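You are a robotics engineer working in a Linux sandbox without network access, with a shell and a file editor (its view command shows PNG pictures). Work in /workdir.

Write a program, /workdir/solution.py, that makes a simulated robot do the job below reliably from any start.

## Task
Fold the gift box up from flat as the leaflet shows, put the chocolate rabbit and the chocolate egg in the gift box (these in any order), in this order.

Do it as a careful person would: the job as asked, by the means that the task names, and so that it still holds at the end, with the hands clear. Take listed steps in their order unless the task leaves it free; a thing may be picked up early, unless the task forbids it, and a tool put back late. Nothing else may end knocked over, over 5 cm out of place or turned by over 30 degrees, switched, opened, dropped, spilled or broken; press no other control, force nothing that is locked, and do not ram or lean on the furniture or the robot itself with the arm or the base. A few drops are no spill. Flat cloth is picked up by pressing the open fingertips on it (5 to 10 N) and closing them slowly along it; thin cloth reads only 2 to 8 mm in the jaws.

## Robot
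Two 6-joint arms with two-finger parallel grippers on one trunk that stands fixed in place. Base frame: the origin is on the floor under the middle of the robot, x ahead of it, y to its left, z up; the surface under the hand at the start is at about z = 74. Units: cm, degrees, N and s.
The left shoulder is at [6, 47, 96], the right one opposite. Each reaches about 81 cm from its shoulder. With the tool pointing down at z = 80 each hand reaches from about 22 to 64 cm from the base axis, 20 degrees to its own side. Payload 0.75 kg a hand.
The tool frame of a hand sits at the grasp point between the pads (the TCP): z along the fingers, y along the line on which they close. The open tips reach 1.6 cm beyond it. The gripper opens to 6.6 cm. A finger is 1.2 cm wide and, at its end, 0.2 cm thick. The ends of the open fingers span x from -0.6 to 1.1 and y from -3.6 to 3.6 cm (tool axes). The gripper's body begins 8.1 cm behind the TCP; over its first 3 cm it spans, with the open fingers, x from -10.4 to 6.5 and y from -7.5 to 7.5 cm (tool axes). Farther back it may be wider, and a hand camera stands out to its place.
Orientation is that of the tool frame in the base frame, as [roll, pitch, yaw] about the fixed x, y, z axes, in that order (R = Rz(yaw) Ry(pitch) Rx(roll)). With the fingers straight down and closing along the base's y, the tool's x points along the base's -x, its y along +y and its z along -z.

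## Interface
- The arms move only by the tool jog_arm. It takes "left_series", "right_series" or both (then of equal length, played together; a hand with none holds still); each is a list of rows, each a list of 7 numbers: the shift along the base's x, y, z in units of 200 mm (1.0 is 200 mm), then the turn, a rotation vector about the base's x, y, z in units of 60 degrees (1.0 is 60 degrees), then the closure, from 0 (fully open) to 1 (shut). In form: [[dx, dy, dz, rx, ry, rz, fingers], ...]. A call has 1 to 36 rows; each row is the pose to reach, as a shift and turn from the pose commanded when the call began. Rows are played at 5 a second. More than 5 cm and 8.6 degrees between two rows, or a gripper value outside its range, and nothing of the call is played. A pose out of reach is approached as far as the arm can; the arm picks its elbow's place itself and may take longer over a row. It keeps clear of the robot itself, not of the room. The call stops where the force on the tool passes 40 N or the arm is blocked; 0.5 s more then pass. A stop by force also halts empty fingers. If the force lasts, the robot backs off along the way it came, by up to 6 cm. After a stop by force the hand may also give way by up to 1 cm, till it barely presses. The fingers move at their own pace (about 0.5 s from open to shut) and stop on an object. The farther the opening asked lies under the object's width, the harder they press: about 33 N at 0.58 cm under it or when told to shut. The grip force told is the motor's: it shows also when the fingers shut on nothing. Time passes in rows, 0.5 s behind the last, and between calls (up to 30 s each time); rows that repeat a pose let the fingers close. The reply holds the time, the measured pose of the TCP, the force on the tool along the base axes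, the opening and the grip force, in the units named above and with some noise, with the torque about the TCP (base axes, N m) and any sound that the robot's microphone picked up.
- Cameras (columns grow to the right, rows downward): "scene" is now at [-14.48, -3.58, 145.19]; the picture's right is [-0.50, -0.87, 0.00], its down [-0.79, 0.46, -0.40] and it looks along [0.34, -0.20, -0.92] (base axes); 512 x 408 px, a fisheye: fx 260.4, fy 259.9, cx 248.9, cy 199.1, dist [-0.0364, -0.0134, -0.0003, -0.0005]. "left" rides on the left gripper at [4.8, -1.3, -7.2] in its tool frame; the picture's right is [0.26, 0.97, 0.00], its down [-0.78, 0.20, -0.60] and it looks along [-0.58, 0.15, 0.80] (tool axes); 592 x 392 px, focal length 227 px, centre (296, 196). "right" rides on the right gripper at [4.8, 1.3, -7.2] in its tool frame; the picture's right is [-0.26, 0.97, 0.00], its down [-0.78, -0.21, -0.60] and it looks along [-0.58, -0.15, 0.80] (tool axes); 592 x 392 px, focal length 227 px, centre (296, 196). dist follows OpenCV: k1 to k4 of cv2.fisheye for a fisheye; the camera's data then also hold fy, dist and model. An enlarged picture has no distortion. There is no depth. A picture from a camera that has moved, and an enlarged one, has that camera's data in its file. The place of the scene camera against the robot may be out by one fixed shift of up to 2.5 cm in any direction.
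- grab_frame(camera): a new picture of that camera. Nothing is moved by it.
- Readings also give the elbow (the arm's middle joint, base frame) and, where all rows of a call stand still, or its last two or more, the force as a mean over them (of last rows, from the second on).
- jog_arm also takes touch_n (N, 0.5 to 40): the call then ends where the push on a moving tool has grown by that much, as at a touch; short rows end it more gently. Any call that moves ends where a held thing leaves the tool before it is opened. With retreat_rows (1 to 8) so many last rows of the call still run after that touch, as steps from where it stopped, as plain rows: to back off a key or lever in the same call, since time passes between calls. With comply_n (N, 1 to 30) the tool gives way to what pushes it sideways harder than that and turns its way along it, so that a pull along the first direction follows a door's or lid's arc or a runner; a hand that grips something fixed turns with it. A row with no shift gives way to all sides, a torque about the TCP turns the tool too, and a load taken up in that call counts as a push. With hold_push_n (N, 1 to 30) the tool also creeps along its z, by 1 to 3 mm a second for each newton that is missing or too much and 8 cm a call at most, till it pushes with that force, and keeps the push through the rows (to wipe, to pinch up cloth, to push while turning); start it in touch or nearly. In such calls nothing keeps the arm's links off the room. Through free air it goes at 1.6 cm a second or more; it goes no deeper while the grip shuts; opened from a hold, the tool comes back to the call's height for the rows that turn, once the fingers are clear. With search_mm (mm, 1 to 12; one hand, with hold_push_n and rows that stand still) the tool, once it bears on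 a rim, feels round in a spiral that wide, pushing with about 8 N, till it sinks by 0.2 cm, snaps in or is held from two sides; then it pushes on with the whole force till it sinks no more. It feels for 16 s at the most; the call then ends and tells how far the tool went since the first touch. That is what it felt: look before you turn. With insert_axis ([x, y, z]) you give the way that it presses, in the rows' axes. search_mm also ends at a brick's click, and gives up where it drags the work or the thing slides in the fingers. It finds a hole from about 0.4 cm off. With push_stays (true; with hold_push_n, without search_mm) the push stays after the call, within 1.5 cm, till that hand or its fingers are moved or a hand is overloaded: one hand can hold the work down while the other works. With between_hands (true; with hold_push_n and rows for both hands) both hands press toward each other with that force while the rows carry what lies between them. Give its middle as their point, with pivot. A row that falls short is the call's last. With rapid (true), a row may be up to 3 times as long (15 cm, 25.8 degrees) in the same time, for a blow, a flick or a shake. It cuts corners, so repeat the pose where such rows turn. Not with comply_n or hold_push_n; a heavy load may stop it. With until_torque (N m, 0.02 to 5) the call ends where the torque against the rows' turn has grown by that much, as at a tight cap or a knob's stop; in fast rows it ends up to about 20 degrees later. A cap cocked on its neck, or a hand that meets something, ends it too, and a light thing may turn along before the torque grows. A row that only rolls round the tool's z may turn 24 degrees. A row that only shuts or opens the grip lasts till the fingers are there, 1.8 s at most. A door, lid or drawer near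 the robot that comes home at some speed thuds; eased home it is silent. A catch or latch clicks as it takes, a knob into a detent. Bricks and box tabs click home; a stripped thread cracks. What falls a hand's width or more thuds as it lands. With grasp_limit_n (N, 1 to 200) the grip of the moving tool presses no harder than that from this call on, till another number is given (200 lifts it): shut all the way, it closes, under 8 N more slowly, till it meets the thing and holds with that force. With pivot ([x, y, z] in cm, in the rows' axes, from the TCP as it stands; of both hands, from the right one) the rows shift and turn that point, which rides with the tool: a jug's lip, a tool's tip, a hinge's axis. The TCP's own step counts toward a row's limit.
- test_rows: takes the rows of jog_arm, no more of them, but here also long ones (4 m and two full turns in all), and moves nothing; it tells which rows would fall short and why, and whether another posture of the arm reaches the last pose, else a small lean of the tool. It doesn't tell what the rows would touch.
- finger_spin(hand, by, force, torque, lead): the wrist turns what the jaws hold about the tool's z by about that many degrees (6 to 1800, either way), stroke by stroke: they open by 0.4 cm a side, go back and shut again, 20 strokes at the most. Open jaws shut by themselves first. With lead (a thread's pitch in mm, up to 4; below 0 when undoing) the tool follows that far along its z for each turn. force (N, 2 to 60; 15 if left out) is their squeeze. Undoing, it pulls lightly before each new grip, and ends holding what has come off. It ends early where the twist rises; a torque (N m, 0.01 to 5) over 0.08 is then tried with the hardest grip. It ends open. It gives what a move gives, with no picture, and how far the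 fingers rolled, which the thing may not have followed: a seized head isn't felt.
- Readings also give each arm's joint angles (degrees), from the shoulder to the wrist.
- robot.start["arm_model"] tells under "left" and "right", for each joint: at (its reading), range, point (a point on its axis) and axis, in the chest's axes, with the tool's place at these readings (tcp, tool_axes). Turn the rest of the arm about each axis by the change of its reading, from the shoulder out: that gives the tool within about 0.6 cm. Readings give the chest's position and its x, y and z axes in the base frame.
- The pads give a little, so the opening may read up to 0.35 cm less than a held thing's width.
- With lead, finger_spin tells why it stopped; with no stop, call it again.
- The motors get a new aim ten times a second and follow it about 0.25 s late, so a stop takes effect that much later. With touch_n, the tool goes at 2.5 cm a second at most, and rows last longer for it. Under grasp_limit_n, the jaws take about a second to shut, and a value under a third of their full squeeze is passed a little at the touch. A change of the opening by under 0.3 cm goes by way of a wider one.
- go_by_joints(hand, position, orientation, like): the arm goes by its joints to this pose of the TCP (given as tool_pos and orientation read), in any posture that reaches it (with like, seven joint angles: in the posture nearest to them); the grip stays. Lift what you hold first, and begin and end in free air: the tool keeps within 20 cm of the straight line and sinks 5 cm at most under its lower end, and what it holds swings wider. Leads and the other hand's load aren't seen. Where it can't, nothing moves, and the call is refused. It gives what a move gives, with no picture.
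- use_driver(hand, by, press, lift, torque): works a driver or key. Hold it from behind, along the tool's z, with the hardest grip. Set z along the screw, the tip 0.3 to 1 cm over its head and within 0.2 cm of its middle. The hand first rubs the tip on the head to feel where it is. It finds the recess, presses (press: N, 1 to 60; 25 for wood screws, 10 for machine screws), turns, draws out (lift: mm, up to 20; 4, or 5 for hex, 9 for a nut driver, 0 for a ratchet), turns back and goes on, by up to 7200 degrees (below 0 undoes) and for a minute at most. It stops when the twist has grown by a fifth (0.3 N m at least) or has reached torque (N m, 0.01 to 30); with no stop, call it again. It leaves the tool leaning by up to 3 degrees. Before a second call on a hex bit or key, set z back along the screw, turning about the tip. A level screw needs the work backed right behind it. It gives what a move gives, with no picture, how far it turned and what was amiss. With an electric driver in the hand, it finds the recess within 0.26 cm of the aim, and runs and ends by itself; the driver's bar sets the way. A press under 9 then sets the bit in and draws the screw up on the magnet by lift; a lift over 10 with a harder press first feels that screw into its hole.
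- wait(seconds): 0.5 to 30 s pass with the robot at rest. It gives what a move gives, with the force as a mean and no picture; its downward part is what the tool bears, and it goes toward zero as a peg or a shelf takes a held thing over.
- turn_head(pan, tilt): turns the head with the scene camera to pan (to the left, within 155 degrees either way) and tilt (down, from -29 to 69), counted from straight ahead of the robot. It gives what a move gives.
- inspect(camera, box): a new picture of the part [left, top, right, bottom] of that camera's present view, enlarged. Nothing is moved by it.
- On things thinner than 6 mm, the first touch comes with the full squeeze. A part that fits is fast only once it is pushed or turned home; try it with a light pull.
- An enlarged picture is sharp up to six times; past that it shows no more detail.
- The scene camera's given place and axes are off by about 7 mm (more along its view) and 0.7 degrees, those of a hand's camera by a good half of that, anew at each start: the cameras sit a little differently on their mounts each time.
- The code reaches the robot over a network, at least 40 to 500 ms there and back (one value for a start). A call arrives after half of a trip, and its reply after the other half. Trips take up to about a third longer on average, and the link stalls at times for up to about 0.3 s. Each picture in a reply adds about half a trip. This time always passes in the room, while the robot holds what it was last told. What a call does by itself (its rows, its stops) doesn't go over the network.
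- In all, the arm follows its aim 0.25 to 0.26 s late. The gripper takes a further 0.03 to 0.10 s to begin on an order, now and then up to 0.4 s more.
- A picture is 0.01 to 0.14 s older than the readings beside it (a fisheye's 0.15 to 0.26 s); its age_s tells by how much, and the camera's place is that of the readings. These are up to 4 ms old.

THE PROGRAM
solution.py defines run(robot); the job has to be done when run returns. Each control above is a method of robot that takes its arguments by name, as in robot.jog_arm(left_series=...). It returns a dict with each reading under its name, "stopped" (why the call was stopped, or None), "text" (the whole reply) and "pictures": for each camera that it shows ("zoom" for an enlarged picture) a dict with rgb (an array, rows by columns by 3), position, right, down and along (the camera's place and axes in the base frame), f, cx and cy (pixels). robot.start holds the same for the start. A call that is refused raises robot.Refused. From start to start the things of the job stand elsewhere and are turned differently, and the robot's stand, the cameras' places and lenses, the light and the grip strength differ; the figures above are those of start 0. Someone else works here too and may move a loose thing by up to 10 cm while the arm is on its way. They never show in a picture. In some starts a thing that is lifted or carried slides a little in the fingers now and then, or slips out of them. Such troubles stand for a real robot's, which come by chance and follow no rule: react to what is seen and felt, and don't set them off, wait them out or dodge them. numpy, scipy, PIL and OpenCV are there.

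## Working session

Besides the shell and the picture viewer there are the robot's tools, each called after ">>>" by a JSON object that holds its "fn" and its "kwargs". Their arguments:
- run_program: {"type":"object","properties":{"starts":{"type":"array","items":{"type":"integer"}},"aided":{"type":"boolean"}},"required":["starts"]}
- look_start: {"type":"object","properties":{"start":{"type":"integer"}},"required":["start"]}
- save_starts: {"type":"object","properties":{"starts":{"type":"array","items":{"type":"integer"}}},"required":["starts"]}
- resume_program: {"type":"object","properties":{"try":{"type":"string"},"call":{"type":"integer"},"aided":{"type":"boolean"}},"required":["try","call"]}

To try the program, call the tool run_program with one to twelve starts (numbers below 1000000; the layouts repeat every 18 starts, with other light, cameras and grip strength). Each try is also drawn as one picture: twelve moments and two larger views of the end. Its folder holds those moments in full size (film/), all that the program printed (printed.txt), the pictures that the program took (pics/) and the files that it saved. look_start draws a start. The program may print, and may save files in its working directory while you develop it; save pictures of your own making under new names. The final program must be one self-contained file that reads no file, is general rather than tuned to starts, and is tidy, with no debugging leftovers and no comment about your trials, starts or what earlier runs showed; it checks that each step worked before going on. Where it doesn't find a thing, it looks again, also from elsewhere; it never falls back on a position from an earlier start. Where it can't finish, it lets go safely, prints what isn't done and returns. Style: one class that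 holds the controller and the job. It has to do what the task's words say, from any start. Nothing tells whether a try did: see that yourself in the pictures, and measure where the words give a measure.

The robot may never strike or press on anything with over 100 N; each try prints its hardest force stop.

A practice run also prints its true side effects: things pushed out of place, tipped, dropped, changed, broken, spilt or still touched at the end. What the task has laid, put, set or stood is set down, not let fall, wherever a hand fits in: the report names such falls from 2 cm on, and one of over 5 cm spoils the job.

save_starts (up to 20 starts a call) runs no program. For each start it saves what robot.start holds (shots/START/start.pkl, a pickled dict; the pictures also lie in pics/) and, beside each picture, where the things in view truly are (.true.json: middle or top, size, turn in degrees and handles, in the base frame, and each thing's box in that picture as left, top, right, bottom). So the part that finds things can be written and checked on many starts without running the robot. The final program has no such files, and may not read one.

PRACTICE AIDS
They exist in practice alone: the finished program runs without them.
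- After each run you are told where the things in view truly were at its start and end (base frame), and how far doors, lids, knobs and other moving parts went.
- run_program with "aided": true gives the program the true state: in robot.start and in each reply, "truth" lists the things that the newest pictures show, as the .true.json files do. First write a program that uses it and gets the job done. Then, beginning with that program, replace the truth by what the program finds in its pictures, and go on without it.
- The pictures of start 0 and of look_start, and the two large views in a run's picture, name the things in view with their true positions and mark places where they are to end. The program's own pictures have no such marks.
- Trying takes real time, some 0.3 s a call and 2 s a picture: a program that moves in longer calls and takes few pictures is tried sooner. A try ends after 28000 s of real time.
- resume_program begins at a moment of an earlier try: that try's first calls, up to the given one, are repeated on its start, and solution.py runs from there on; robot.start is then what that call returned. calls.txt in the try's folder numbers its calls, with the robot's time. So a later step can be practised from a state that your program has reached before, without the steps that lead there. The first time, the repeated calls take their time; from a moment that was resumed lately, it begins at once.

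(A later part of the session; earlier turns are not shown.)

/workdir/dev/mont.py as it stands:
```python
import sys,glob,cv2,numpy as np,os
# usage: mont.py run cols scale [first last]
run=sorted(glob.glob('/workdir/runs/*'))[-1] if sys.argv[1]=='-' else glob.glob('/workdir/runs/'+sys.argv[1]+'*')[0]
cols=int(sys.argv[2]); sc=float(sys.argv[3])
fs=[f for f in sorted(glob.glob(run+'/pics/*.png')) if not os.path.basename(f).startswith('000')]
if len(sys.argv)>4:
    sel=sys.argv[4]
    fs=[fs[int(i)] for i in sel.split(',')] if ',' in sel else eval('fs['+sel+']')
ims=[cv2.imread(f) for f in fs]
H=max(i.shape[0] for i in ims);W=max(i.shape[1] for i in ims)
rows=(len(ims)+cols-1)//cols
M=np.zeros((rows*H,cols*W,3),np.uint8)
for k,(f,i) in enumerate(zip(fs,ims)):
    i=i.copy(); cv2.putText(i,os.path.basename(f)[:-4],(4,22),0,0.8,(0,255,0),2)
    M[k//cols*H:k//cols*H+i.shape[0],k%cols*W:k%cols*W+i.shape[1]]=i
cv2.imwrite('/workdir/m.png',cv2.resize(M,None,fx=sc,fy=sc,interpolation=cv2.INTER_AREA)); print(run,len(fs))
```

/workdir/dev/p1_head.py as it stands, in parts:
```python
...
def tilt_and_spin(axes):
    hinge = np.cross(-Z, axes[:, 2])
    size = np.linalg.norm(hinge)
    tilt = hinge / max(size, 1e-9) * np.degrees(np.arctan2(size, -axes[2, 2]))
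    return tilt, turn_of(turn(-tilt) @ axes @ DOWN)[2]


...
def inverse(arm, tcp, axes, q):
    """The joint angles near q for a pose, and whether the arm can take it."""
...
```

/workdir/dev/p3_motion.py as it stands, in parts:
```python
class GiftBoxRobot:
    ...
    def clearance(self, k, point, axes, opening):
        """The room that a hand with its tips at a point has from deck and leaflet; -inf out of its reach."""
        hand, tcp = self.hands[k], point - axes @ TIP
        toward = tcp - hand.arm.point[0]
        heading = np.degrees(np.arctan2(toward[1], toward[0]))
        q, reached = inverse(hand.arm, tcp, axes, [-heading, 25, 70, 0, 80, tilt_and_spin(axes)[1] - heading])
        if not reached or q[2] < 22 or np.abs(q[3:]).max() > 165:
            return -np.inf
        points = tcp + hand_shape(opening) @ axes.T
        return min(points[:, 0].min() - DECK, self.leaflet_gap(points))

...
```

```bash
cd /workdir && cat dev/sk.py
```

```text
HAND={1:'left',-1:'right'}
class Sk(Ctl):
    def drag(s,c,yaw=0):
        s.boxframe(); P=s.P; O=s.O
        for h in s.off: s.off[h]=A(0,0,1.6)
        R={k:rot([1,0,0],-20*k)@DOWN for k in HAND}
        s.air(**{HAND[k]:[(P(0,11.7*k,10),R[k],1),(P(0,11.7*k,1.5),)] for k in HAND})
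        s.go(step=.5,**{HAND[k]:[(P(0,11.7*k,0.3),)] for k in HAND})
        s.go(**{h:[(None,)]*3 for h in s.off},F={h:(0,0,-8) for h in s.off},load=('left','right'))
        c0,R0=s.B; a=rv(rot([0,0,1],yaw)@R0.T)[2]; c=A(*c,74); n=int(max(np.linalg.norm(c-c0),abs(a)*0.2)/1.0)+1
        s.go(**{HAND[k]:[(c0+(c-c0)*t+rot([0,0,1],a*t)@R0@A(0,11.7*k,0.3),) for t in np.linspace(0,1,n+1)[1:]] for k in HAND},dwell=2)
        s.go(**{h:[(None,)]*2 for h in s.off},F={h:(0,0,0) for h in s.off})
        s.go(**{h:[(s.ctip(h)+A(0,0,4),)] for h in s.off})
        s.boxframe()
    def go(s,**k):
        if not Ctl.go(s,**k): raise SystemError('stopped')
    def hold(s,h,x,y,R,F=17,z=7):
        s.off[h]=A(0,0,1.6); P=s.P
        s.air(**{h:[(P(x,y,z),R,1),(P(x,y,1.5),)]})
        s.go(step=.5,**{h:[(P(x,y,0.3),)]}); s.push(h,(0,0,-F),5); s.st[h]=s.st[h]*0; s.go(**{h:[(None,)]})
    def unhold(s,h,z=8):
        s.go(**{h:[(None,)]*2},F={h:(0,0,0)}); s.go(**{h:[(s.ctip(h)+A(0,0,z),)]})
    def clear(s,y=9,z=10):
        W={}
        for k,h in HAND.items():
            t=s.loc(s.ctip(h)); W[h]=[(s.P(t[0],t[1],max(t[2],7)),),(s.P(t[0]*0.5,k*max(y,k*t[1]),z),)]
        s.go(**W); s.boxframe()
    def turn(s,R,y=10,z=11):
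        '''both hands apart, to new orientations by way of spin 0'''
        W={}
        for k,h in HAND.items():
            s.off[h]=A(0,0,1.6); p=s.P(0,k*y,z); W[h]=[(p,)]
            if np.linalg.norm(rv(R[h]@s.des[h][1].T))>100: W[h]+=[(p,s.O(0,22*k,0))]
            W[h]+=[(p,R[h])]
        s.go(turn=7,**W)
    def slide(s,h,d):
        s.go(**{h:[(None,)]*2},F={h:(0,0,-8)}); s.go(step=1,dwell=2,**{h:[(s.ctip(h)+A(*d,0),)]}); s.unhold(h,3); s.boxframe()
    def crease(s,e,N=9,top=36,up=0):
        """pin wall -e, lift by the edge of wall e"""
        P=s.P; O=s.O; Y=0.8*e; h,o=HAND[e],HAND[-e]
        R=O(10*e,25*e,-90*e); s.turn({h:R,o:O(0,-22*e,-90*e)}); s.off[h]=A(0.6,3.3,1.6)
        s.air(**{h:[(P(12.1*e,Y+2*e,8),R,0),(P(12.1*e,Y,1.5),)]})
        s.hold(o,-7.6*e,-Y,O(0,-22*e,-90*e),z=4,F=17)
        def arc(th,z0): t=np.radians(th); return P(e*(-6.15+16.95*np.cos(t)),Y,z0+16.95*np.sin(t))
        def F(th): t=np.radians(th-6); return (-N*e*np.cos(t),0,-N*np.sin(t))
        s.go(step=.5,**{h:[(P(12.1*e,Y,0),)]}); z0=s.loc(s.tip(h))[2]
        s.go(step=.5,**{h:[(P(10.8*e,Y,z0-0.1),)]},F={h:(-4*e,0,-2)})
        s.go(step=1,**{h:[(arc(0,z0+d),) for d in (-0.1,-0.05,0,0.05)],o:[(None,)]*3},F={h:(-N*e,0,-1),o:(0.3*N*e,0,-17)})
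        s.go(step=1,**{h:[(arc(t,z0),) for t in (1,2,3.5,5,7,9)]},F={h:F(9)})
        s.go(step=1,**{h:[(arc(t,z0),) for t in np.arange(11,22,2.5)]},F={h:F(21)})
        s.go(step=1,**{h:[(arc(t,z0),) for t in np.arange(24,top+1,3)]},F={h:F(top)},dwell=1)
        s.zoom(P(0,0,4),60)
        s.go(step=2,**{h:[(arc(t,z0),) for t in np.arange(top-4,17,-4)]},F={h:(-3*e,0,0)})
        s.go(step=1,**{h:[(P(12.1*e,Y,4),)],o:[(None,)]},F={h:(0,0,0),o:(0,0,-10)})
        s.unhold(o,4); s.clear()
    def fold(s,e,rest=12):
        P=s.P; O=s.O; Y=3.0*e; h,o=HAND[e],HAND[-e]
        R=O(11*e,28*e,-90*e); s.turn({h:R,o:O(0,-22*e,-90*e)}); s.off[h]=A(0.6,3.3,1.6)
        s.air(**{h:[(P(12*e,Y+2*e,8),R,0),(P(12*e,Y,1.5),)]})
        s.hold(o,-0.7*e,-1.5*e,O(0,-22*e,-90*e),z=7,F=17)
        def face(th,r=3.1):
            t=np.radians(th); c,n=np.cos(t),np.sin(t); return P(e*(6.15+r*c+0.2*n),Y,0.15+r*n-0.2*c)
        s.go(step=0.6,**{h:[(P(11.8*e,Y,0.2),),(P(10.8*e,Y,0.2),)]})
        s.go(step=0.7,**{h:[(P(e*(6+4.85*np.cos(t)),Y,4.85*np.sin(t)-d),) for t,d in zip(np.radians((15,20)),(0.85,0.9))],o:[(None,)]},F={h:(-6*e,0,1),o:(2*e,0,-17)})
        s.go(step=0.7,**{h:[(P(e*(6+4.85*np.cos(t)),Y,4.85*np.sin(t)-d),) for t,d in zip(np.radians((30,40,50,60,70)),(1.0,1.1,1.2,1.4,1.5))]},F={h:(-4*e,0,0)})
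        s.go(step=0.7,**{h:[(face(t),) for t in range(90,141,10)]},F={h:(-3*e,0,-4)},dwell=3)
        s.go(step=0.7,**{h:[(face(148,3.4),)]},F={h:(-2*e,0,-4.5)},dwell=2)
        for i in range(s.X.get('waits',0)): s.call('wait',seconds=30); s.snap(); s.report(h)
        for i in range(s.X.get('reps',0)):
            s.go(step=1,**{h:[(face(t),) for t in range(130,59,-10)]},F={h:(0,0,0)},dwell=2)
            s.go(step=1,**{h:[(face(t),) for t in range(70,141,10)]},F={h:(-3*e,0,-4)})
            s.go(step=0.7,**{h:[(face(148,3.4),)]},F={h:(-2*e,0,-4.5)},dwell=2)
        s.go(step=1,**{h:[(face(t),) for t in range(130,79,-10)]+[(P(9*e,Y,3.5),)],o:[(None,)]},F={h:(0,0,0),o:(0,0,-10)})
        s.go(**{h:[(P(9*e,Y+2*e,8),)]})
        s.unhold(o,7); s.clear()
    def ears(s,k):
        P=s.P; O=s.O; h,o=HAND[k],HAND[-k]; w=3.6; g=1-w/6.6
        s.turn({h:O(0,20*k,90*k),o:O(0,-20*k,-90*k)})
        s.go(**{h:[(P(6,12.8*k,9),None,g)]})
        s.hold(o,0,-3*k,O(0,-20*k,-90*k),z=8,F=17)
        for e in (1,-1):
            s.off[h]=A(0,-w/2*e*k,1.6)
            Q=lambda x,y,z,l:(P(x*e,y*k,z),O(l*e,15*k,90*k),g)
            s.air(**{h:[Q(9.3,12.8,8,0),Q(9.3,12.8,1.4,0)]})
            for seg in (((6.3,12.9,14),),((4.2,12.2,14),),((2.9,10.3,8),),((2.9,8,0),(4,6.3,-6)),((5.1,5.8,-8),)):
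                s.go(step=1,turn=3,dwell=1,**{h:[Q(x,y,1.4,l) for x,y,l in seg]})
            s.zoom(P(0,7*k,2),35)
            s.go(step=1.5,**{h:[Q(4,6.5,1.5,-5),Q(2.9,8.5,1.6,0),Q(2.9,11.5,2,0),Q(2.9,12.5,8,0)]})
        s.unhold(o,7); s.clear()
    def upright(s,k):
        P=s.P; O=s.O; h,o=HAND[k],HAND[-k]; w=4.5; g=1-w/6.6
        s.turn({h:O(0,20*k,90*k),o:O(0,-20*k,-90*k)})
        s.hold(o,0,-3*k,O(0,-20*k,-90*k),z=8,F=17)
        for e in (1,-1):
            s.off[h]=A(0,-w/2*e*k,1.6); Q=lambda x,z:(P(x*e,4*k,z),O(0,15*k,90*k),g)
            s.go(**{h:[Q(9.8,8),Q(9.8,3.5)]}); s.go(step=1,dwell=1,**{h:[Q(6.4,3.5)]}); s.go(**{h:[Q(8.5,3.5),Q(8.5,8)]})
        s.unhold(o,7); s.clear()
    def flap(s,k,N=6):
        P=s.P; O=s.O; h,o=HAND[k],HAND[-k]; R=O(0,10*k,0)
        s.turn({h:R,o:O(0,-22*k,-90*k)},y=12); s.off[h]=A(0.25,3.3*k,1.6)
        s.air(**{h:[(P(0,20.6*k,9),R,0),(P(0,20.6*k,1.5),)]})
        s.hold(o,0,-3*k,O(0,-22*k,-90*k),z=8,F=17)
        Y=lambda l,*a:{h:[(P(0,k*y,z0+z),O(0,l*k,0)) for y,z in a]}
        s.go(step=.5,**{h:[(P(0,20.6*k,0),)]}); z0=s.loc(s.tip(h))[2]
        s.go(step=.5,**Y(10,(19.2,-0.1)),F={h:(0,-4*k,-2)})
        s.go(step=1,**Y(10,(19.2,-0.1),(19.2,-0.05),(19.2,0),(19.2,0.05)),F={h:(0,-N*k,-1)})
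        s.go(step=1,**Y(10,(19.2,0.25),(19.2,0.5),(19.15,0.85),(19.1,1.4),(19,1.9),(18.8,2.4)),F={h:(0,-N*k,-0.5)})
        s.go(step=.7,**Y(10,(18.4,3.1),(17.5,3.7)),F={h:(0,-3*k,0)})
        if s.truth('gift box left wall top' if k>0 else 'gift box right wall top')['now']<3: raise SystemError('no lift')
        s.go(step=.7,**Y(10,(16,3.8)),F={h:(0,-1*k,0)})
        s.go(step=.7,**Y(10,(14.5,3.6)))
        s.go(step=.7,**Y(10,(13.2,3.4)))
        s.go(step=.7,**Y(10,(12.2,2.7)),F={h:(0,-1*k,-1)},dwell=1)
        s.go(step=1.5,**Y(15,(13.2,3.6),(17,3.6),(17,1)),F={h:(0,0,0)})
        s.zoom(P(0,9*k,4),40)
        s.go(step=.5,**Y(15,(16,0)))
        s.go(step=.5,**Y(15,(14.3,0)),F={h:(0,-4*k,-1)})
        s.go(step=1,**Y(15,(14.3,0),(14.3,0.1),(14.25,0.3),(14.2,0.6),(14.1,1.0),(13.9,1.5)),F={h:(0,-N*k,0)})
        s.go(step=.5,turn=3,**Y(30,(12.8,1.9)),F={h:(0,-2*k,0)})
        s.go(step=.7,**Y(30,(11.7,2.6),(11,3.3)))
        s.go(step=.7,**Y(30,(10.3,3.5)),dwell=2)
        s.zoom(P(0,9*k,4),40)
        s.go(**{h:[(P(0,k*16,3.5),),(P(0,k*21,6),)]},F={h:(0,0,0)})
        s.zoom(P(0,9*k,4),40)
    def roll(s,k):
        P=s.P; O=s.O; h,o=HAND[k],HAND[-k]
        s.off[h]=A(0.25,0,1.6)
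        def Q(y,z,lean,w):
            l=np.radians(lean); return (P(0,k*(y+w/2*np.cos(l)),z-w/2*np.sin(l)),O(0,lean*k,0),1-w/6.6)
        s.air(**{h:[Q(15.5,10,33,4.4),Q(14.5,6.3,33,4.4)]})
        for y,z in ((10.5,6.3),(8.5,6.0),(7.2,5.5),(6.3,5.1),(5.9,4.8)):
            s.go(step=1,dwell=1,**{h:[Q(y,z,33,4.4)]})
        s.zoom(P(0,9*k,4),40)
        for b in (15,30,45,60,75,90):
            t=np.radians(b); y=8.45-2.8*np.cos(t)-0.1*np.sin(t); z=4.85-2.8*np.sin(t)+0.2*np.cos(t); lean=min(30,(90-b)*0.45)
            s.go(step=0.6,turn=3,dwell=1,**{h:[Q(y,z,lean,(9.65-y)/np.cos(np.radians(lean)))]})
            if b==45: s.zoom(P(0,9*k,4),40)
        s.go(**{h:[(None,None,1)]*4})
        s.zoom(P(0,9*k,4),40)
        s.go(**{h:[(None,None,0.55)]*3}); s.go(**{h:[(s.ctip(h)+A(0,0,8),)]})
    def press(s,k,F=10):
        P=s.P; O=s.O; h=HAND[k]; s.off[h]=A(0.25,0,1.6); R=O(0,20*k,0)
        s.air(**{h:[(P(0,16*k,8),R,1),(P(0,14.5*k,6.5),)]})
        for y,z in ((10.5,6.5),(8.5,6.1),(7.3,5.5),(7,5)):
            s.go(step=1,dwell=1,**{h:[(P(0,y*k,z),)]})
        s.push(h,(0,0,-F),4); s.st[h]=s.st[h]*0; s.go(**{h:[(None,)]})
    def flap2(s,k,N=7):
        P=s.P; O=s.O; h,o=HAND[k],HAND[-k]; R=O(0,10*k,0); w=3.3; g=1-w/6.6
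        s.turn({h:R,o:O(0,-22*k,-90*k)},y=12); s.off[h]=A(0.25,w/2*k,1.6)
        s.air(**{h:[(P(0,20.6*k,9),R,g),(P(0,20.6*k,1.5),)]})
        s.hold(o,0,-5*k,O(0,-22*k,-90*k),z=8,F=17)
        Y=lambda l,*a:{h:[(P(0,k*y,z0+z),O(0,l*k,0)) for y,z in a]}
        s.go(step=.5,**{h:[(P(0,20.6*k,0),)]}); z0=s.loc(s.tip(h))[2]
        s.go(step=.5,**Y(10,(19.2,-0.1)),F={h:(0,-4*k,-2)})
        s.go(step=1,**Y(10,(19.2,-0.1),(19.2,-0.05),(19.2,0),(19.2,0.05)),F={h:(0,-N*k,-1)})
        y0=k*s.loc(s.tip(h))[1]; T=np.radians((2,5,9,14,20,27,34,41,48,55,60))
        s.go(step=1,dwell=10,**{h:[(P(0,k*(y0-4.85+4.85*np.cos(t)),z0+4.85*np.sin(t)),) for t in T]},F={h:[(0,-N*k*np.cos(t-.1),-N*np.sin(t-.1)) for t in T]})
        s.go(**Y(10,(19,4.5)),F={h:(0,0,0)})
        s.go(step=1.5,**Y(15,(21,3),(20.3,0.3)))
        s.go(step=.7,**Y(15,(17.5,0.3),(16.2,1.7)),F={h:(0,-1*k,0)})
        s.go(step=.7,**Y(10,(15.2,1.9)),F={h:(0,-1*k,0)})
        s.zoom(P(0,12*k,3),30)
        def at(y,z,lean,d=1.1):
            l=np.radians(lean); return (P(0,k*(y+d*np.sin(l)),z+d*np.cos(l)),O(0,lean*k,0))
        if s.truth('gift box left wall top' if k>0 else 'gift box right wall top')['now']<-10: raise SystemError('no lift')
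        for w in (2.4,1.5,0.7):
            s.off[h]=A(0.25,w/2*k,1.6); s.go(**{h:[(P(0,15.1*k,z0+1.9),None,1-w/6.6)]})
        s.off[h]=A(0.25,0,1.6)
        s.go(**{h:[(None,None,1)]*4},opt=dict(grasp_limit_n=200))
        def on(th,lean,r):
            t,l=np.radians((th,lean)); return (P(0,k*(9.3+4.85*np.cos(t)+r*np.sin(l)),0.15+4.85*np.sin(t)+r*np.cos(l)),O(0,lean*k,0))
        s.go(turn=4,**{h:[on(0,0,1.7)]},F={h:(0,-5*k,-3)},dwell=1)
        s.go(turn=4,**{h:[on(0,-25,1.7)]},F={h:(0,-6*k,-1)},dwell=15)
        r=np.clip(np.linalg.norm((s.loc(s.tip(h))*A(0,k,1)-A(0,14.15,0.15))),1.2,2.5)
        s.go(step=1,**{h:[on(t,-22,r) for t in (10,20,30,40,50,60,68)]},F={h:(0,-2*k,0)},dwell=15)
        s.go(step=1,**{h:[on(t,l,r) for t,l in ((55,-15),(42,-8))]},F={h:(0,0,0)})
        s.go(**{h:[(None,None,0.6)]*2}); s.go(**{h:[(P(0,12.5*k,10.5),),(P(0,18*k,11),O(0,20*k,0))]})
        s.zoom(P(0,12*k,3),30)
    def roll2(s,k):
        P=s.P; O=s.O; h,o=HAND[k],HAND[-k]
        s.off[h]=A(0.25,0,1.6)
        def Q(y,z,lean,w):
            l=np.radians(lean); return (P(0,k*(y+w/2*np.cos(l)),z-w/2*np.sin(l)),O(0,lean*k,0),1-w/6.6)
        def T(y,z,lean,yo=9.6): return Q(y,z,lean,(yo-y)/np.cos(np.radians(lean)))
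        s.air(**{h:[Q(16.5,9,42,2.8),Q(15.5,6.1,42,2.8)]})
        for y,z in ((11,6.1),(9,6.1),(7.5,5.9)): s.go(step=1,dwell=1,**{h:[Q(y,z,42,2.8)]})
        s.go(step=.5,**{h:[Q(7.5,5.1,42,2.8)]},F={h:(0,0,-7)},dwell=3)
        s.zoom(P(0,9*k,4),30)
        s.go(step=.6,turn=3,**{h:[T(6.7,4.7,36),T(6.0,4.3,28)]},F={h:(0,0,-3)},dwell=1)
        for y,z,l in ((5.6,3.3,20),(5.9,2.4,15),(6.5,1.7,10),(7.1,1.5,5)):
            s.go(step=0.6,turn=3,dwell=1,**{h:[T(y,z,l)]},F={h:(0,0,-2)})
    def latch(s,k,lim=12):
        P=s.P; O=s.O; h=HAND[k]
        for i in range(3):
            s.g[h]=1; Ctl.go(s,step=0.09,**{h:[(P(0,8.9*k,0.8),O(0,0,0),1)]},opt=dict(grasp_limit_n=lim)); n=s.r['text'].count('click')
            s.go(**{h:[(None,None,0.65)]*3}); n+=s.r['text'].count('click')
            if n: break
            s.go(**{h:[(P(0,8.7*k,2.0),)]},F={h:(0,0,0)})
        else: raise SystemError('no click')
        s.go(**{h:[(s.ctip(h)+A(0,0,8),)]},F={h:(0,0,0)})
    def flap3(s,k,N=7):
        P=s.P; O=s.O; h,o=HAND[k],HAND[-k]; R=O(0,10*k,0)
        s.turn({h:R,o:O(0,-22*k,-90*k)},y=12); s.off[h]=A(0.25,3.3*k,1.6)
        s.air(**{h:[(P(0,20.6*k,9),R,0),(P(0,20.6*k,1.5),)]})
        s.hold(o,0,-3.3*k,O(0,-22*k,-90*k),z=8,F=17)
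        Y=lambda l,*a:{h:[(P(0,k*y,z0+z),O(0,l*k,0)) for y,z in a]}
        s.go(step=.5,**{h:[(P(0,20.6*k,0),)]}); z0=s.loc(s.tip(h))[2]
        s.go(step=.5,**Y(10,(19.2,-0.1)),F={h:(0,-4*k,-2)})
        s.go(step=1,**Y(10,(19.2,-0.1),(19.2,-0.05),(19.2,0),(19.2,0.05)),F={h:(0,-N*k,-1)})
        y0=k*s.loc(s.tip(h))[1]; T=np.radians((2,5,9,14,20,27,34,41,48))
        s.go(step=1,dwell=10,**{h:[(P(0,k*(y0-5.2+5.2*np.cos(t)),z0+5.2*np.sin(t)),) for t in T]},F={h:[(0,-N*k*np.cos(t-.25),-N*np.sin(t-.25)) for t in T]})
        s.go(**Y(10,(19.3,4)),F={h:(0,0,0)})
        s.go(step=1.5,**Y(10,(20.6,2.5),(20.3,0.3)))
        s.go(step=.7,**Y(10,(19.05,0.35),(18.5,1.6)),F={h:(0,-1*k,0)})
        s.go(step=.7,**Y(10,(17.7,2.7),(16.6,3.3)),F={h:(0,-2*k,0)})
        def face(th,r=3.3):
            t=np.radians(th); return (14.15+r*np.cos(t)+0.15*np.sin(t),0.15+r*np.sin(t)-0.15*np.cos(t))
        s.go(step=.7,**Y(10,(15.3,3.6),(14.3,3.5)),F={h:(0,-3*k,0)})
        s.go(step=.7,**Y(15,*map(face,(105,120))),F={h:(0,-2*k,-2)},dwell=2)
        s.go(step=.7,**Y(22,*map(face,(135,))),F={h:(0,-2*k,-3)},dwell=2)
        s.go(step=.7,**Y(22,*map(face,(145,152))),F={h:(0,-1.5*k,-4)},dwell=2)
        s.call('wait',seconds=8); s.snap(); s.report(h)
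        s.zoom(P(0,11*k,2),30)
        s.go(step=1,**Y(22,*map(face,(135,120,105,90)),(16,3.5)),F={h:(0,0,0)})
        s.off[h]=A(0.25,0,1.6)
        s.go(**{h:[(P(0,14.15*k,5),O(0,10*k,0),0.4)]})
        s.air(**{h:[(P(0,14.15*k,2.2),O(0,0,0),0.4)]})
        s.go(**{h:[(None,None,1)]*4},opt=dict(grasp_limit_n=200))
        def on(th,lean,r=2.05):
            t,l=np.radians((th,lean)); return (P(0,k*(9.3+4.85*np.cos(t)+r*np.sin(l)),0.15+4.85*np.sin(t)+r*np.cos(l)),O(0,lean*k,0))
        s.go(step=1,**{h:[on(t,-t*0.5) for t in (8,16,24,32,40)]},F={h:(0,-1*k,3)},dwell=10)
        s.go(step=1,**{h:[on(t,-t*0.5) for t in (32,24)]},F={h:(0,0,0)})
        s.go(**{h:[(None,None,0.2)]*3})
    def roll3(s,k):
        P=s.P; O=s.O; h,o=HAND[k],HAND[-k]
        s.off[h]=A(0.25,0,1.6)
        def U(y,z,lean,w):
            l=np.radians(lean); return (P(0,k*(y-w/2*np.cos(l)),z+w/2*np.sin(l)),O(0,lean*k,0),1-w/6.6)
        s.go(**{h:[U(15.5,4,10,6.6),U(15.8,2,38,6.6)]}); s.air(**{h:[U(15.5,0.5,38,6.6)]})
        s.go(step=.7,**{h:[U(13.2,0.5,38,6.6),U(12.4,1.5,38,6.6)]},F={h:(0,-2*k,1)})
        s.go(step=.7,**{h:[U(9.3+r*np.cos(t)+0.2*np.sin(t),0.15+r*np.sin(t)-0.2*np.cos(t),38,6.6) for t,r in zip(np.radians((40,50,60,70,78)),(3.5,3.6,3.7,3.8,3.9))]},F={h:(0,-3*k,0)},dwell=1)
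        s.go(step=.3,**{h:[U(9.65,4.0,40,6.6)]},dwell=3)
        def close(*knots,F=(0,0,0)):
            way=[]; g=s.g[h]
            for y,z,l in knots:
                w=(9.65-y)/np.cos(np.radians(l)); p,R,g1=U(9.65,z-w*np.sin(np.radians(l)),l,w); way+=[(p,R,g),(p,R,g1)]; g=g1
            s.go(**{h:way},F={h:F},dwell=1)
        close((5.1,7.8,40),(5.6,7.4,40),(6.1,7.0,40),(6.5,6.6,40),F=(0,-2*k,0))
        s.zoom(P(0,9*k,4),30)
        close((6.5,6.1,40),(6.5,5.6,40),F=(0,-1*k,-2))
        close((6.4,5.1,38),F=(0,0,-4))
        close((6.1,4.5,31),F=(0,0,-4))
        close((5.9,3.8,23),F=(0,0,-4))
        s.zoom(P(0,9*k,4),30)
        close((6.1,3.0,17),(6.3,2.2,10),F=(0,0,-2))
        close((6.3,1.3,4),(6.3,0.75,0),F=(0,0,0))
    def latch3(s,k):
        P=s.P; O=s.O; h=HAND[k]
        for y,w in ((8.3,2.3),(8.65,1.5),(9.0,0)):
            s.go(**{h:[(P(0,y*k,0.75),),(None,None,1-w/6.6)]},dwell=2)
        s.go(**{h:[(None,None,0.65)]*3})
        s.go(**{h:[(s.ctip(h)+A(0,0,8),)]},F={h:(0,0,0)})
```

```bash
cd /workdir && cat dev/lib.py; cat dev/wrap.py; cat dev/e9.py; cat show.sh dev/show.sh 2>/dev/null
```

```text
import numpy as np, cv2, pickle
from scipy.spatial.transform import Rotation as Rot
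np.set_printoptions(precision=1, suppress=True, linewidth=160)
A=lambda *a: np.array(a,float)
def unit(v): v=np.asarray(v,float); return v/np.linalg.norm(v)
def rot(axis,deg): return Rot.from_rotvec(unit(axis)*np.radians(deg)).as_matrix()
def rv(R): return np.degrees(Rot.from_matrix(R).as_rotvec())
def frame(z,y):
    z=unit(z); y=np.asarray(y,float); y=unit(y-z*(y@z)); return np.column_stack([np.cross(y,z),y,z])
DOWN=np.diag([-1.,1,-1])
class Base:
    def __init__(s,robot):
        s.robot=robot; s.r=robot.start; s.log=open('log.txt','w')
        s.cmd={h:s.pose(h) for h in('left','right')}
        s.g={h:float(np.clip(1-s.r[h+'_grip_width']/6.6,0,1)) for h in s.cmd}
        s.B=(A(0,0,0),np.eye(3)); s.n=0; s.states={}; s.off={h:A(0,0,1.6) for h in s.cmd}
    def say(s,*a): print(*a,file=s.log); s.log.flush()
    def pose(s,h):
        return np.array(s.r[h+'_tool_pos']),Rot.from_euler('xyz',s.r[h+'_orientation'],degrees=True).as_matrix()
    def tip(s,h):
        p,R=s.pose(h); return p+R@s.off[h]
    def call(s,name,**k):
        r=getattr(s.robot,name)(**k); s.r={**s.r,**r}; s.n+=1
        return r
    def snap(s):
        s.states[s.n]=pickle.dumps((s.cmd,s.g,s.off,s.B)); pickle.dump(s.states,open('states.pkl','wb'))
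    def restore(s,run,n):
        s.cmd,s.g,s.off,s.B=pickle.loads(pickle.load(open(f'/workdir/runs/{run}/states.pkl','rb'))[n]); s.n=n
    def rows(s,h,poses):
        p0,R0=s.cmd[h]
        return [[*map(float,(p-p0)/20),*map(float,rv(R@R0.T)/60),float(g)] for p,R,g in poses]
    def play(s,paths,**opt):
        import re
        n=max(map(len,paths.values()))
        paths={h:list(P)+[P[-1]]*(n-len(P)) for h,P in paths.items()}
        i=0; again=0
        while i<n:
            part={h:P[i:i+36] for h,P in paths.items()}
            s.call('jog_arm',**{h+'_series':s.rows(h,P) for h,P in part.items()},**opt)
            if s.r['stopped'] and 'held thing' in s.r['stopped'] and again<4:
                again+=1; s.say('  (slip stop)')
                for h in s.cmd:
                    if h not in paths: paths[h]=[(*s.cmd[h],s.g[h])]*n
                    q=s.qm(h); s.cmd[h]=s.arm[h].fk(q+s.arm[h].sag(q)+BAND*A(0,0.35,0,0,0,0))[:2]
                i+=max(0,int(re.search(r'row (\d+)',s.r['stopped']).group(1))-2); continue
            for h,P in part.items():
                s.cmd[h]=P[-1][:2]; s.g[h]=P[-1][2]
            if s.r['stopped'] or 'short' in s.r['text']:
                s.say('STOP',s.r['stopped'],[l[:200] for l in s.r['text'].split('\n') if 'short' in l])
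                for h in part: s.cmd[h]=s.pose(h)
                s.snap(); return False
            s.snap(); i+=36
        return True
    def path(s,h,way,step=3.0,turn=7.5):
        """way: list of (tip, R or None, g or None) -> rows of TCP poses"""
        p,R=s.cmd[h]; t=p+R@s.off[h]; g=s.g[h]; out=[]
        for w in way:
            t1=t if w[0] is None else np.asarray(w[0],float); R1=R if len(w)<2 or w[1] is None else w[1]; g=g if len(w)<3 or w[2] is None else w[2]
            d=rv(R1@R.T); n=max(1,int(np.ceil(max(np.linalg.norm(t1-t)/step,np.linalg.norm(d)/turn))))
            for k in range(1,n+1):
                Rk=Rot.from_rotvec(np.radians(d)*k/n).as_matrix()@R
                out.append((t+(t1-t)*k/n-Rk@s.off[h],Rk,g))
            t,R=t1,R1
        return out
    def go(s,step=3.0,turn=7.5,opt={},**ways):
        ok=s.play({h:s.path(h,w,step,turn) for h,w in ways.items()},**opt)
        s.report(*ways); return ok
    def ctip(s,h): p,R=s.cmd[h]; return p+R@s.off[h]
    def report(s,*hands):
        t=f"#{s.n}"
        for h in hands:
            t+=f" {h[0]} {s.loc(s.tip(h))} e{(s.tip(h)-s.ctip(h))@s.B[1]} F{np.round(np.array(s.r[h+'_wrist_force'])@s.B[1])} w{s.r[h+'_grip_width']:.1f}"
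        s.say(t,s.angles(),*[l[:160] for l in s.r['text'].split('\n') if not l.startswith(('left','right','chest','head','clock','truth','stopped')) and l.strip()])
    def truth(s,name):
        for t in s.r.get('truth',[]):
            if t['name']==name: return t
    def angles(s):
        o=''
        for t in sorted(s.r.get('truth',[]),key=lambda t:t['name']):
            L=s.__dict__.setdefault('lasta',{})
            if 'now' in t and abs(t['now']-L.get(t['name'],0))>1.5: o+=' '+''.join(w[0] for w in t['name'].split()[2:]).upper()+f"={t['now']:.0f}"; L[t['name']]=t['now']
            if t['name']=='gift box':
                b=f" box{t['centre']}{t['yaw']},{t['tilt']}"
                if b!=getattr(s,'lastb',''): o+=b
                s.lastb=b
        return o
    def boxframe(s):
        c=np.array(s.truth('gift box')['centre']); 
        a,b=s.truth('gift box left inner wall'),s.truth('gift box right inner wall')
        yaw=np.radians(s.truth('gift box')['yaw']); U=A(np.cos(yaw),np.sin(yaw),0)
        if U[1]<0: U=-U
        c[2]=74.0
        V=A(U[1],-U[0],0); s.B=(c,np.column_stack([V,U,A(0,0,1)]))
    # box frame: x = toward back wall, y = toward left end, z = height over table
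    def P(s,x,y,z): return s.B[0]+s.B[1]@A(x,y,z)
    def loc(s,p): return (p-s.B[0])@s.B[1]
    def O(s,lean_x=0,lean_y=0,spin=0):
        '''hand body leans toward +x by lean_x, toward +y by lean_y; spin 0: jaws close along y'''
        return s.B[1]@rot([0,1,0],lean_x)@rot([1,0,0],-lean_y)@rot([0,0,1],spin)@DOWN
    def project(s,cam,P):
        d=np.asarray(P)-cam['position']; x,y,z=d@cam['right'],d@cam['down'],d@cam['along']
        if cam.get('model')=='fisheye':
            r=np.hypot(x,y); th=np.arctan2(r,z); k=cam['dist']; td=th*(1+k[0]*th**2+k[1]*th**4+k[2]*th**6+k[3]*th**8)
            return A(cam['cx']+cam['f']*td*x/r,cam['cy']+cam['fy']*td*y/r)
        return A(cam['cx']+cam['f']*x/z,cam['cy']+cam['f']*y/z)
    def grab(s,c):
        pic=s.call('grab_frame',camera=c)['pictures'][c]; s.snap()
        if c=='scene': s.scene=pic
        return pic
    def zoom(s,P,half=42):
        cam=getattr(s,'scene',None) or s.robot.start['pictures'].get('scene') or s.grab('scene')
        u,v=s.project(cam,P)
        pic=s.call('inspect',camera='scene',box=[int(u-half),int(v-half),int(u+half),int(v+half)])['pictures']['zoom']; s.snap()
        return pic
    def hz(s,h,c,P,half=45):
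        u,v=s.project(c,P); u=np.clip(u,half,592-half); v=np.clip(v,half*0.7,392-half*0.7)
        pic=s.call('inspect',camera=h,box=[int(u-half),int(v-half*0.7),int(u+half),int(v+half*0.7)])['pictures']['zoom']; s.snap(); return pic
class Arm:
    def __init__(s,m,chest):
        k=[0,1,3,4,5,6]
        s.q0=np.array(m['at'])[k]; s.pt=np.array(m['point'])[k]+chest; s.ax=np.array([unit(a) for a in np.array(m['axis'])[k]])
        s.tcp=np.array(m['tcp'])+chest; u,_,vt=np.linalg.svd(np.array(m['tool_axes']).T); s.R0=u@vt; s.range=np.array(m['range'])[k]
    def fk(s,q):
        R=np.eye(3); t=np.zeros(3); ax=[]; pt=[]
        for a,p,d in zip(s.ax,s.pt,q-s.q0):
            ax.append(R@a); pt.append(R@p+t); Rj=rot(a,d); t=R@(p-Rj@p)+t; R=R@Rj
        tcp=R@s.tcp+t; ax=np.array(ax)
        return tcp,R@s.R0,np.vstack([np.cross(ax,tcp-np.array(pt)).T*np.pi/180,ax.T])
    def ik(s,p,R,q):
        q=np.array(q,float)
        for _ in range(40):
            p1,R1,J=s.fk(q); e=np.r_[p-p1,rv(R@R1.T)]
            if np.abs(e).max()<1e-3: break
            d=np.linalg.solve(J.T@J+1e-5*np.eye(6),J.T@e); q+=d*min(1,20/np.abs(d).max())
        return q,np.abs(e).max()
    def sag(s,q):
        p,R,J=s.fk(q); lever=np.cross(J[3:].T,0.014*R[:,0]-0.155*R[:,2])[:,2]
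        return (J[2]*0.573+lever)*A(0,3.24,0.72,8.0,3.7,0)
BAND=A(0.2,1.2,0.46,0.15,0.15,0.15)
KP=A(3.0,3.5,5.2,1.0,1.3,0.7)
K6=[0,1,3,4,5,6]
def hand_boxes(g):
    w=3.3*(1-g); B=[(-2.6,2.6,-7.6,7.6,-11.5,-7.0),(-10.6,-2.6,-2.3,2.3,-13,-8),(2.6,6.5,-2.6,2.6,-8.8,-5.8),(-2.8,2.8,-3,3,-22,-11)]
    for z0,z1,a,t in((-7,-3,1.7,2.8),(-3,-0.7,1.3,1.9),(-0.7,1.6,0.9,1.0)): B+=[(-a,a,w,w+t,z0,z1),(-a,a,-w-t,-w,z0,z1)]
    return np.array(B).reshape(-1,3,2)
def hand_points(p,R,g):
    out=[]
    for b in hand_boxes(g):
        ax=[np.linspace(lo,hi,int((hi-lo)/1.6)+2) for lo,hi in b]; out.append(np.stack(np.meshgrid(*ax),-1).reshape(-1,3))
    return np.vstack(out)@R.T+p
def hand_gap(a,b):
    if np.linalg.norm(a[0]-b[0])>40: return 20.
    best=99
    for u,v in((a,b),(b,a)):
        X=((hand_points(*u)-v[0])@v[1])[:,None,:]; B=hand_boxes(v[2])
        d=np.maximum(B[:,:,0]-X,X-B[:,:,1]); best=min(best,(np.linalg.norm(np.maximum(d,0),axis=2)+np.minimum(d.max(2),0)).min())
    return best
class Ctl(Base):
    def __init__(s,robot,resume=None):
        Base.__init__(s,robot); s.X={}
        if resume:
            s.restore(*resume); return
        s.arm={h:Arm(s.r['arm_model'][h],np.array(s.r['chest position'])) for h in s.cmd}
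        s.resync()
    def resync(s):
        s.X.pop('Fleft',0); s.X.pop('Fright',0)
        s.des={h:s.pose(h) for h in s.cmd}; s.qd={h:s.qm(h) for h in s.cmd}; s.st={h:A(0,0.35,0,0,0,0) for h in s.cmd}; s.bias={h:np.zeros(6) for h in s.cmd}
        s.cmd={h:s.arm[h].fk(s.qd[h]+s.arm[h].sag(s.qd[h])+BAND*s.st[h])[:2] for h in s.cmd}
    KEEP='cmd g off B arm des qd st bias X'.split()
    def snap(s):
        d={k:getattr(s,k) for k in s.KEEP if k!='arm'}; d['arm']={h:a.__dict__ for h,a in s.arm.items()}; d['scene']={k:v for k,v in getattr(s,'scene',{}).items() if k!='rgb'}
        s.states[s.n]=pickle.dumps(d); pickle.dump(s.states,open('states.pkl','wb'))
    def restore(s,run,n):
        import glob
        s.states={k:v for k,v in pickle.load(open(glob.glob(f'/workdir/runs/{run}*')[0]+'/states.pkl','rb')).items() if k<=n}
        s.__dict__.update(pickle.loads(s.states[max(s.states)])); s.n=n
        for h,d in list(s.arm.items()): s.arm[h]=Arm.__new__(Arm); s.arm[h].__dict__=d
    def qm(s,h): return s.arm[h].ik(*s.pose(h),np.array(s.r[h+'_joint angles'])[K6])[0]
    def ctip(s,h): p,R=s.des[h]; return p+R@s.off[h]
    def plan(s,h,way,step,turn):
        keep=s.cmd[h]; s.cmd[h]=s.des[h]; out=s.path(h,way,step,turn); s.cmd[h]=keep; return out
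    def comp(s,h,poses,F=None,load=False):
        arm=s.arm[h]; out=[]
        for i,(p,R,g) in enumerate(poses):
            q,e=arm.ik(p,R,s.qd[h])
            if e>0.05 or q[2]<3: s.say('UNREACHABLE',h,s.loc(p),q,e); raise SystemError('reach')
            s.st[h]=np.clip(s.st[h]+(q-s.qd[h])/0.08,-1,1); s.qd[h]=q; s.des[h]=(p,R)
            J=arm.fk(q)[2]; Jt=J[:3]*0.573+np.cross(J[3:].T,R@s.off[h]/100).T
            d=Jt.T@s.X.get('F'+h,np.zeros(3))/KP if F is None else Jt.T@F[i]/KP
            if load: s.st[h]=np.clip(d/0.2,-1,1)
            out.append((*arm.fk(q+arm.sag(q)+BAND*s.st[h]+s.bias[h]+d)[:2],g))
        return out
    def go(s,step=2.5,turn=5.5,dwell=0,free=(),opt={},F={},load=(),**ways):
        paths={}; q0=dict(s.qd); PP={h:[(*s.des[h],s.g[h])] for h in s.des}
        for h,w in ways.items():
            P=s.plan(h,w,step,turn); PP[h]=P; P=P+P[-1:]*dwell
            F0=s.X.get('F'+h,np.zeros(3)); F1=A(*F[h])@s.B[1].T if h in F else F0
            FF=[F0+(F1-F0)*(i+1)/len(P) for i in range(len(P))] if F1.ndim==1 else [F1[min(i,len(F1)-1)] for i in range(len(P))]; s.X['F'+h]=FF[-1]
            paths[h]=s.comp(h,P,FF,h in load)
        n=max(map(len,PP.values())); gap=min(hand_gap(*[PP[h][min(i,len(PP[h])-1)] for h in('left','right')]) for i in range(n))
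        if gap<0.8: s.say('   hand gap %.1f'%gap)
        ok=s.play(paths,**opt)
        if not ok: s.resync()
        for h in ways:
            if free is True or h in free:
                moved=(np.abs(s.st[h])>0.99)&((s.qd[h]-q0[h])*s.st[h]>0.4)
                s.bias[h]=s.bias[h]+0.25*moved*np.clip(s.qd[h]-s.qm(h),-1,1)
        s.snap(); s.report(*ways)
        with open('data.pkl','ab') as f: pickle.dump((s.n,dict(s.cmd),dict(s.qd),dict(s.st),dict(s.bias),dict(s.off),{k:v for k,v in s.r.items() if k.startswith(('left','right'))}),f)
        return ok
    def air(s,**ways): return s.go(dwell=2,free=True,**ways)
    def here(s,h):
        s.des[h]=s.pose(h); s.qd[h]=s.qm(h)
    def push(s,h,F,rows=3):
        s.go(**{h:[(None,)]*rows},F={h:F},load=(h,))


import pickle, glob, traceback, time
np.set_printoptions(precision=1, suppress=True, linewidth=200)
def hand_gap(a,b):
    if np.linalg.norm(a[0]-b[0])>40: return 20.
    def boxes(o):
        w=o/2; B=[(-2.6,2.6,-7.6,7.6,-11.5,-7.0),(-10.6,-2.6,-2.3,2.3,-13,-8),(2.6,6.5,-2.6,2.6,-8.8,-5.8),(-2.8,2.8,-3,3,-22,-11)]
        for z0,z1,a,t in((-7,-3,1.7,2.8),(-3,-0.7,1.3,1.9),(-0.7,1.6,0.9,1.0)): B+=[(-a,a,w,w+t,z0,z1),(-a,a,-w-t,-w,z0,z1)]
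        return np.array(B).reshape(-1,3,2)
    best=99
    for u,v in((a,b),(b,a)):
        Q=((hand_shape(u[2])@u[1].T+u[0]-v[0])@v[1])[:,None,:]; B=boxes(v[2])
        d=np.maximum(B[:,:,0]-Q,Q-B[:,:,1]); best=min(best,(np.linalg.norm(np.maximum(d,0),axis=2)+np.minimum(d.max(2),0)).min())
    return best
class Dev(GiftBoxRobot):
    def __init__(s,robot,resume=None):
        d=dict(log=open('log.txt','w'),n=0,states={},shots=[],last={},tag='',truth={})
        if resume:
            run,n=resume; st=pickle.load(open(glob.glob(f'/workdir/runs/{run}*')[0]+'/states.pkl','rb'))
            s.__dict__.update(pickle.loads(st[max(k for k in st if k<=n)])); s.__dict__.update(d); s.robot=robot; s.n=n; s.reading={**s.reading,**robot.start}
            s.states={k:v for k,v in st.items() if k<=n}
            if s.scene is not None: s.scene['rgb']=np.zeros((408,512,3),np.uint8)
        else: s.__dict__.update(d); GiftBoxRobot.__init__(s,robot)
    def say(s,*a): print(*a,file=s.log); s.log.flush()
    def snap(s):
        d={k:v for k,v in s.__dict__.items() if k not in('log','states','shots','robot','picture')}
        d['reading']={k:v for k,v in s.reading.items() if k not in('pictures','truth')}; d['picture']=None
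        if s.scene is not None: d['scene']={k:v for k,v in s.scene.items() if k!='rgb'}
        s.states[s.n]=pickle.dumps(d)
    def save(s):
        pickle.dump(s.states,open('states.pkl','wb')); pickle.dump(s.shots,open('shots.pkl','wb'))
    def call(s,c,**a):
        s.n+=1; r=GiftBoxRobot.call(s,c,**a)
        for t in r.get('truth',[]): s.truth[t['name']]=t
        if r['stopped']: s.say('   STOP',r['stopped'][:150])
        for l in r['text'].split('\n'):
            if 'short' in l or l.startswith('heard'): s.say('   ',l[:170])
        return r
    def keep(s,p,kind):
        q=dict(p); q['rgb']=cv2.imencode('.png',p['rgb'])[1]
        s.shots.append(dict(n=s.n,tag=s.tag,kind=kind,pic=q,truth=dict(s.truth),middle=s.middle,yaw=s.yaw,poses={k:s.read_pose(k) for k in SIDES})); s.snap(); return p
    def zoom(s,m,r): return s.keep(GiftBoxRobot.zoom(s,m,r),'zoom')
    def hand_picture(s,k): return s.keep(GiftBoxRobot.hand_picture(s,k),NAMES[k])
    def changes(s):
        o=''
        for n,t in sorted(s.truth.items()):
            if 'now' in t and n.startswith('gift'):
                if abs(t['now']-s.last.get(n,0))>1.5: o+=' '+''.join(w[0] for w in n.split()[2:]).upper()+f"={t['now']:.0f}"; s.last[n]=t['now']
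            elif n in('gift box','chocolate rabbit','chocolate egg'):
                v=np.r_[t['centre'],t['yaw']/8,t['tilt']/8]
                if np.abs(v-s.last.get(n,0)).max()>0.25: o+=f" {n.split()[1]}={t['centre']}{t['yaw']:.0f},{t['tilt']}"; s.last[n]=v
        return o
    def play(s,series,**o):
        if len(series)==2 or True:
            n=len(next(iter(series.values()))); P={k:series.get(k,[(*s.hands[k].sent,s.hands[k].opening)]*n) for k in SIDES}
            g=min(hand_gap(P[1][i],P[-1][i]) for i in range(0,n,2))
            if g<0.3: s.say('   gap %.1f'%g)
        GiftBoxRobot.play(s,series,**o)
    def drive(s,ways,*a,**o):
        try: GiftBoxRobot.drive(s,ways,*a,**o)
        finally:
            t=f'#{s.n}'
            for k in ways: t+=f" {NAMES[k][0]}{s.own(k,s.tip(k))} e{(s.tip(k)-s.aim(k))@s.own_axes(k)} F{np.linalg.norm(s.reading[NAMES[k]+'_wrist_force']):.0f} w{s.width(k):.1f}"
            s.say(t+s.changes()); s.snap()
    def locate_box(s):
        r=GiftBoxRobot.locate_box(s); t=s.truth.get('gift box'); s.snap()
        s.say(f'#{s.n} look',s.middle[:2],'%.1f scale %.3f'%(s.yaw,r),*(('err',s.middle[:2]-t['centre'][:2],'%.1f'%((s.yaw-t['yaw'])%180-90)) if t else ()),s.changes()); return r
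def traced(name):
    f=getattr(GiftBoxRobot,name)
    def g(s,*a,**k):
        s.say(f'== {name}{a} #{s.n}'); s.tag=f'{name}{a}'; s.snap()
        try: return f(s,*a,**k)
        except RuntimeError as e: s.say('ERR',name,e); raise
        finally: s.save()
    setattr(Dev,name,g)
for name in 'survey calibrate drag crease raise_wall fold_ears right_walls curl_flap lift_end roll_end latch seat pick put park'.split():
    if hasattr(GiftBoxRobot,name): traced(name)
def run(robot):
    s=Dev(robot)
    try:
        s.survey(); s.say('leaflet',s.leaflet); s.zoom((45,28),(26,24)); s.zoom((45,-28),(26,24)); s.calibrate(); s.locate_box()
        for k,h in s.hands.items(): s.say(h.mount*10,h.mount_turn)
        for k,n in ((1,'chocolate rabbit'),(-1,'chocolate egg')):
            c=np.array(s.truth[n]['centre']); c[2]=TABLE; s.tag=n; s.zoom(c,(6,6))
            for sp,ln,d,z in [(sp,0,0,12) for sp in (0,)]+[(sp,40,9,8) for sp in (-150,-110,-70,-30,10,50,90,130)]+[(sp,-15,-2,11) for sp in (90,0,-90)]:
                u=turn(Z*sp)@X; p=c-u*d+z*Z; R=oriented(np.cross(Z,-u)*ln*0.6,sp)
                if s.clearance(k,p,R,OPEN)<0.5: s.say('skip',sp); continue
                s.drive({k:[(p+3*Z,R),(p,)]},free=True,step=3.5,degrees=7); s.hand_picture(k)
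            s.stand_aside()
    finally: s.save()
#!/bin/bash
cd /workdir; R=$(ls -d runs/* | tail -1); echo $R; cut -c1-${W:-260} $R/log.txt | sed -e 's/\[ */[/g' -e 's/  */ /g' -e 's/ \]/]/g' -e 's/, 74.1\]/]/' | tail -${N:-200}; tail -5 $R/printed.txt | cut -c1-300
rm -f m.png; [ $# -gt 0 ] && python3 dev/mont.py - "$@"
```

```bash
cd /workdir && python3 - <<'E'
import re
p='dev/p3_motion.py'; t=open(p).read()
old=t[t.index("        heading = np.degrees(np.arctan2(toward[1], toward[0]))"):t.index("        if not reached or q[2] < 22")]
new="""        heading = -k * np.degrees(np.arctan2(toward[1], toward[0]))
        q, reached = inverse(hand.arm, tcp, axes, [heading, 25, 70, 0, 70, heading + k * tilt_and_spin(axes)[1]])
"""
open(p,'w').write(t.replace(old,new))
E
cat dev/p1_head.py dev/p3_motion.py dev/wrap.py dev/e9.py > solution.py; cat dev/mont.py; ls runs | tail -3
```

```text
import sys,glob,cv2,numpy as np,os
# usage: mont.py run cols scale [first last]
run=sorted(glob.glob('/workdir/runs/*'))[-1] if sys.argv[1]=='-' else glob.glob('/workdir/runs/'+sys.argv[1]+'*')[0]
cols=int(sys.argv[2]); sc=float(sys.argv[3])
fs=[f for f in sorted(glob.glob(run+'/pics/*.png')) if not os.path.basename(f).startswith('000')]
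if len(sys.argv)>4:
    sel=sys.argv[4]
    fs=[fs[int(i)] for i in sel.split(',')] if ',' in sel else eval('fs['+sel+']')
ims=[cv2.imread(f) for f in fs]
H=max(i.shape[0] for i in ims);W=max(i.shape[1] for i in ims)
rows=(len(ims)+cols-1)//cols
M=np.zeros((rows*H,cols*W,3),np.uint8)
for k,(f,i) in enumerate(zip(fs,ims)):
    i=i.copy(); cv2.putText(i,os.path.basename(f)[:-4],(4,22),0,0.8,(0,255,0),2)
    M[k//cols*H:k//cols*H+i.shape[0],k%cols*W:k%cols*W+i.shape[1]]=i
cv2.imwrite('/workdir/m.png',cv2.resize(M,None,fx=sc,fy=sc,interpolation=cv2.INTER_AREA)); print(run,len(fs))
065_start18
065_start36
065_start54
```

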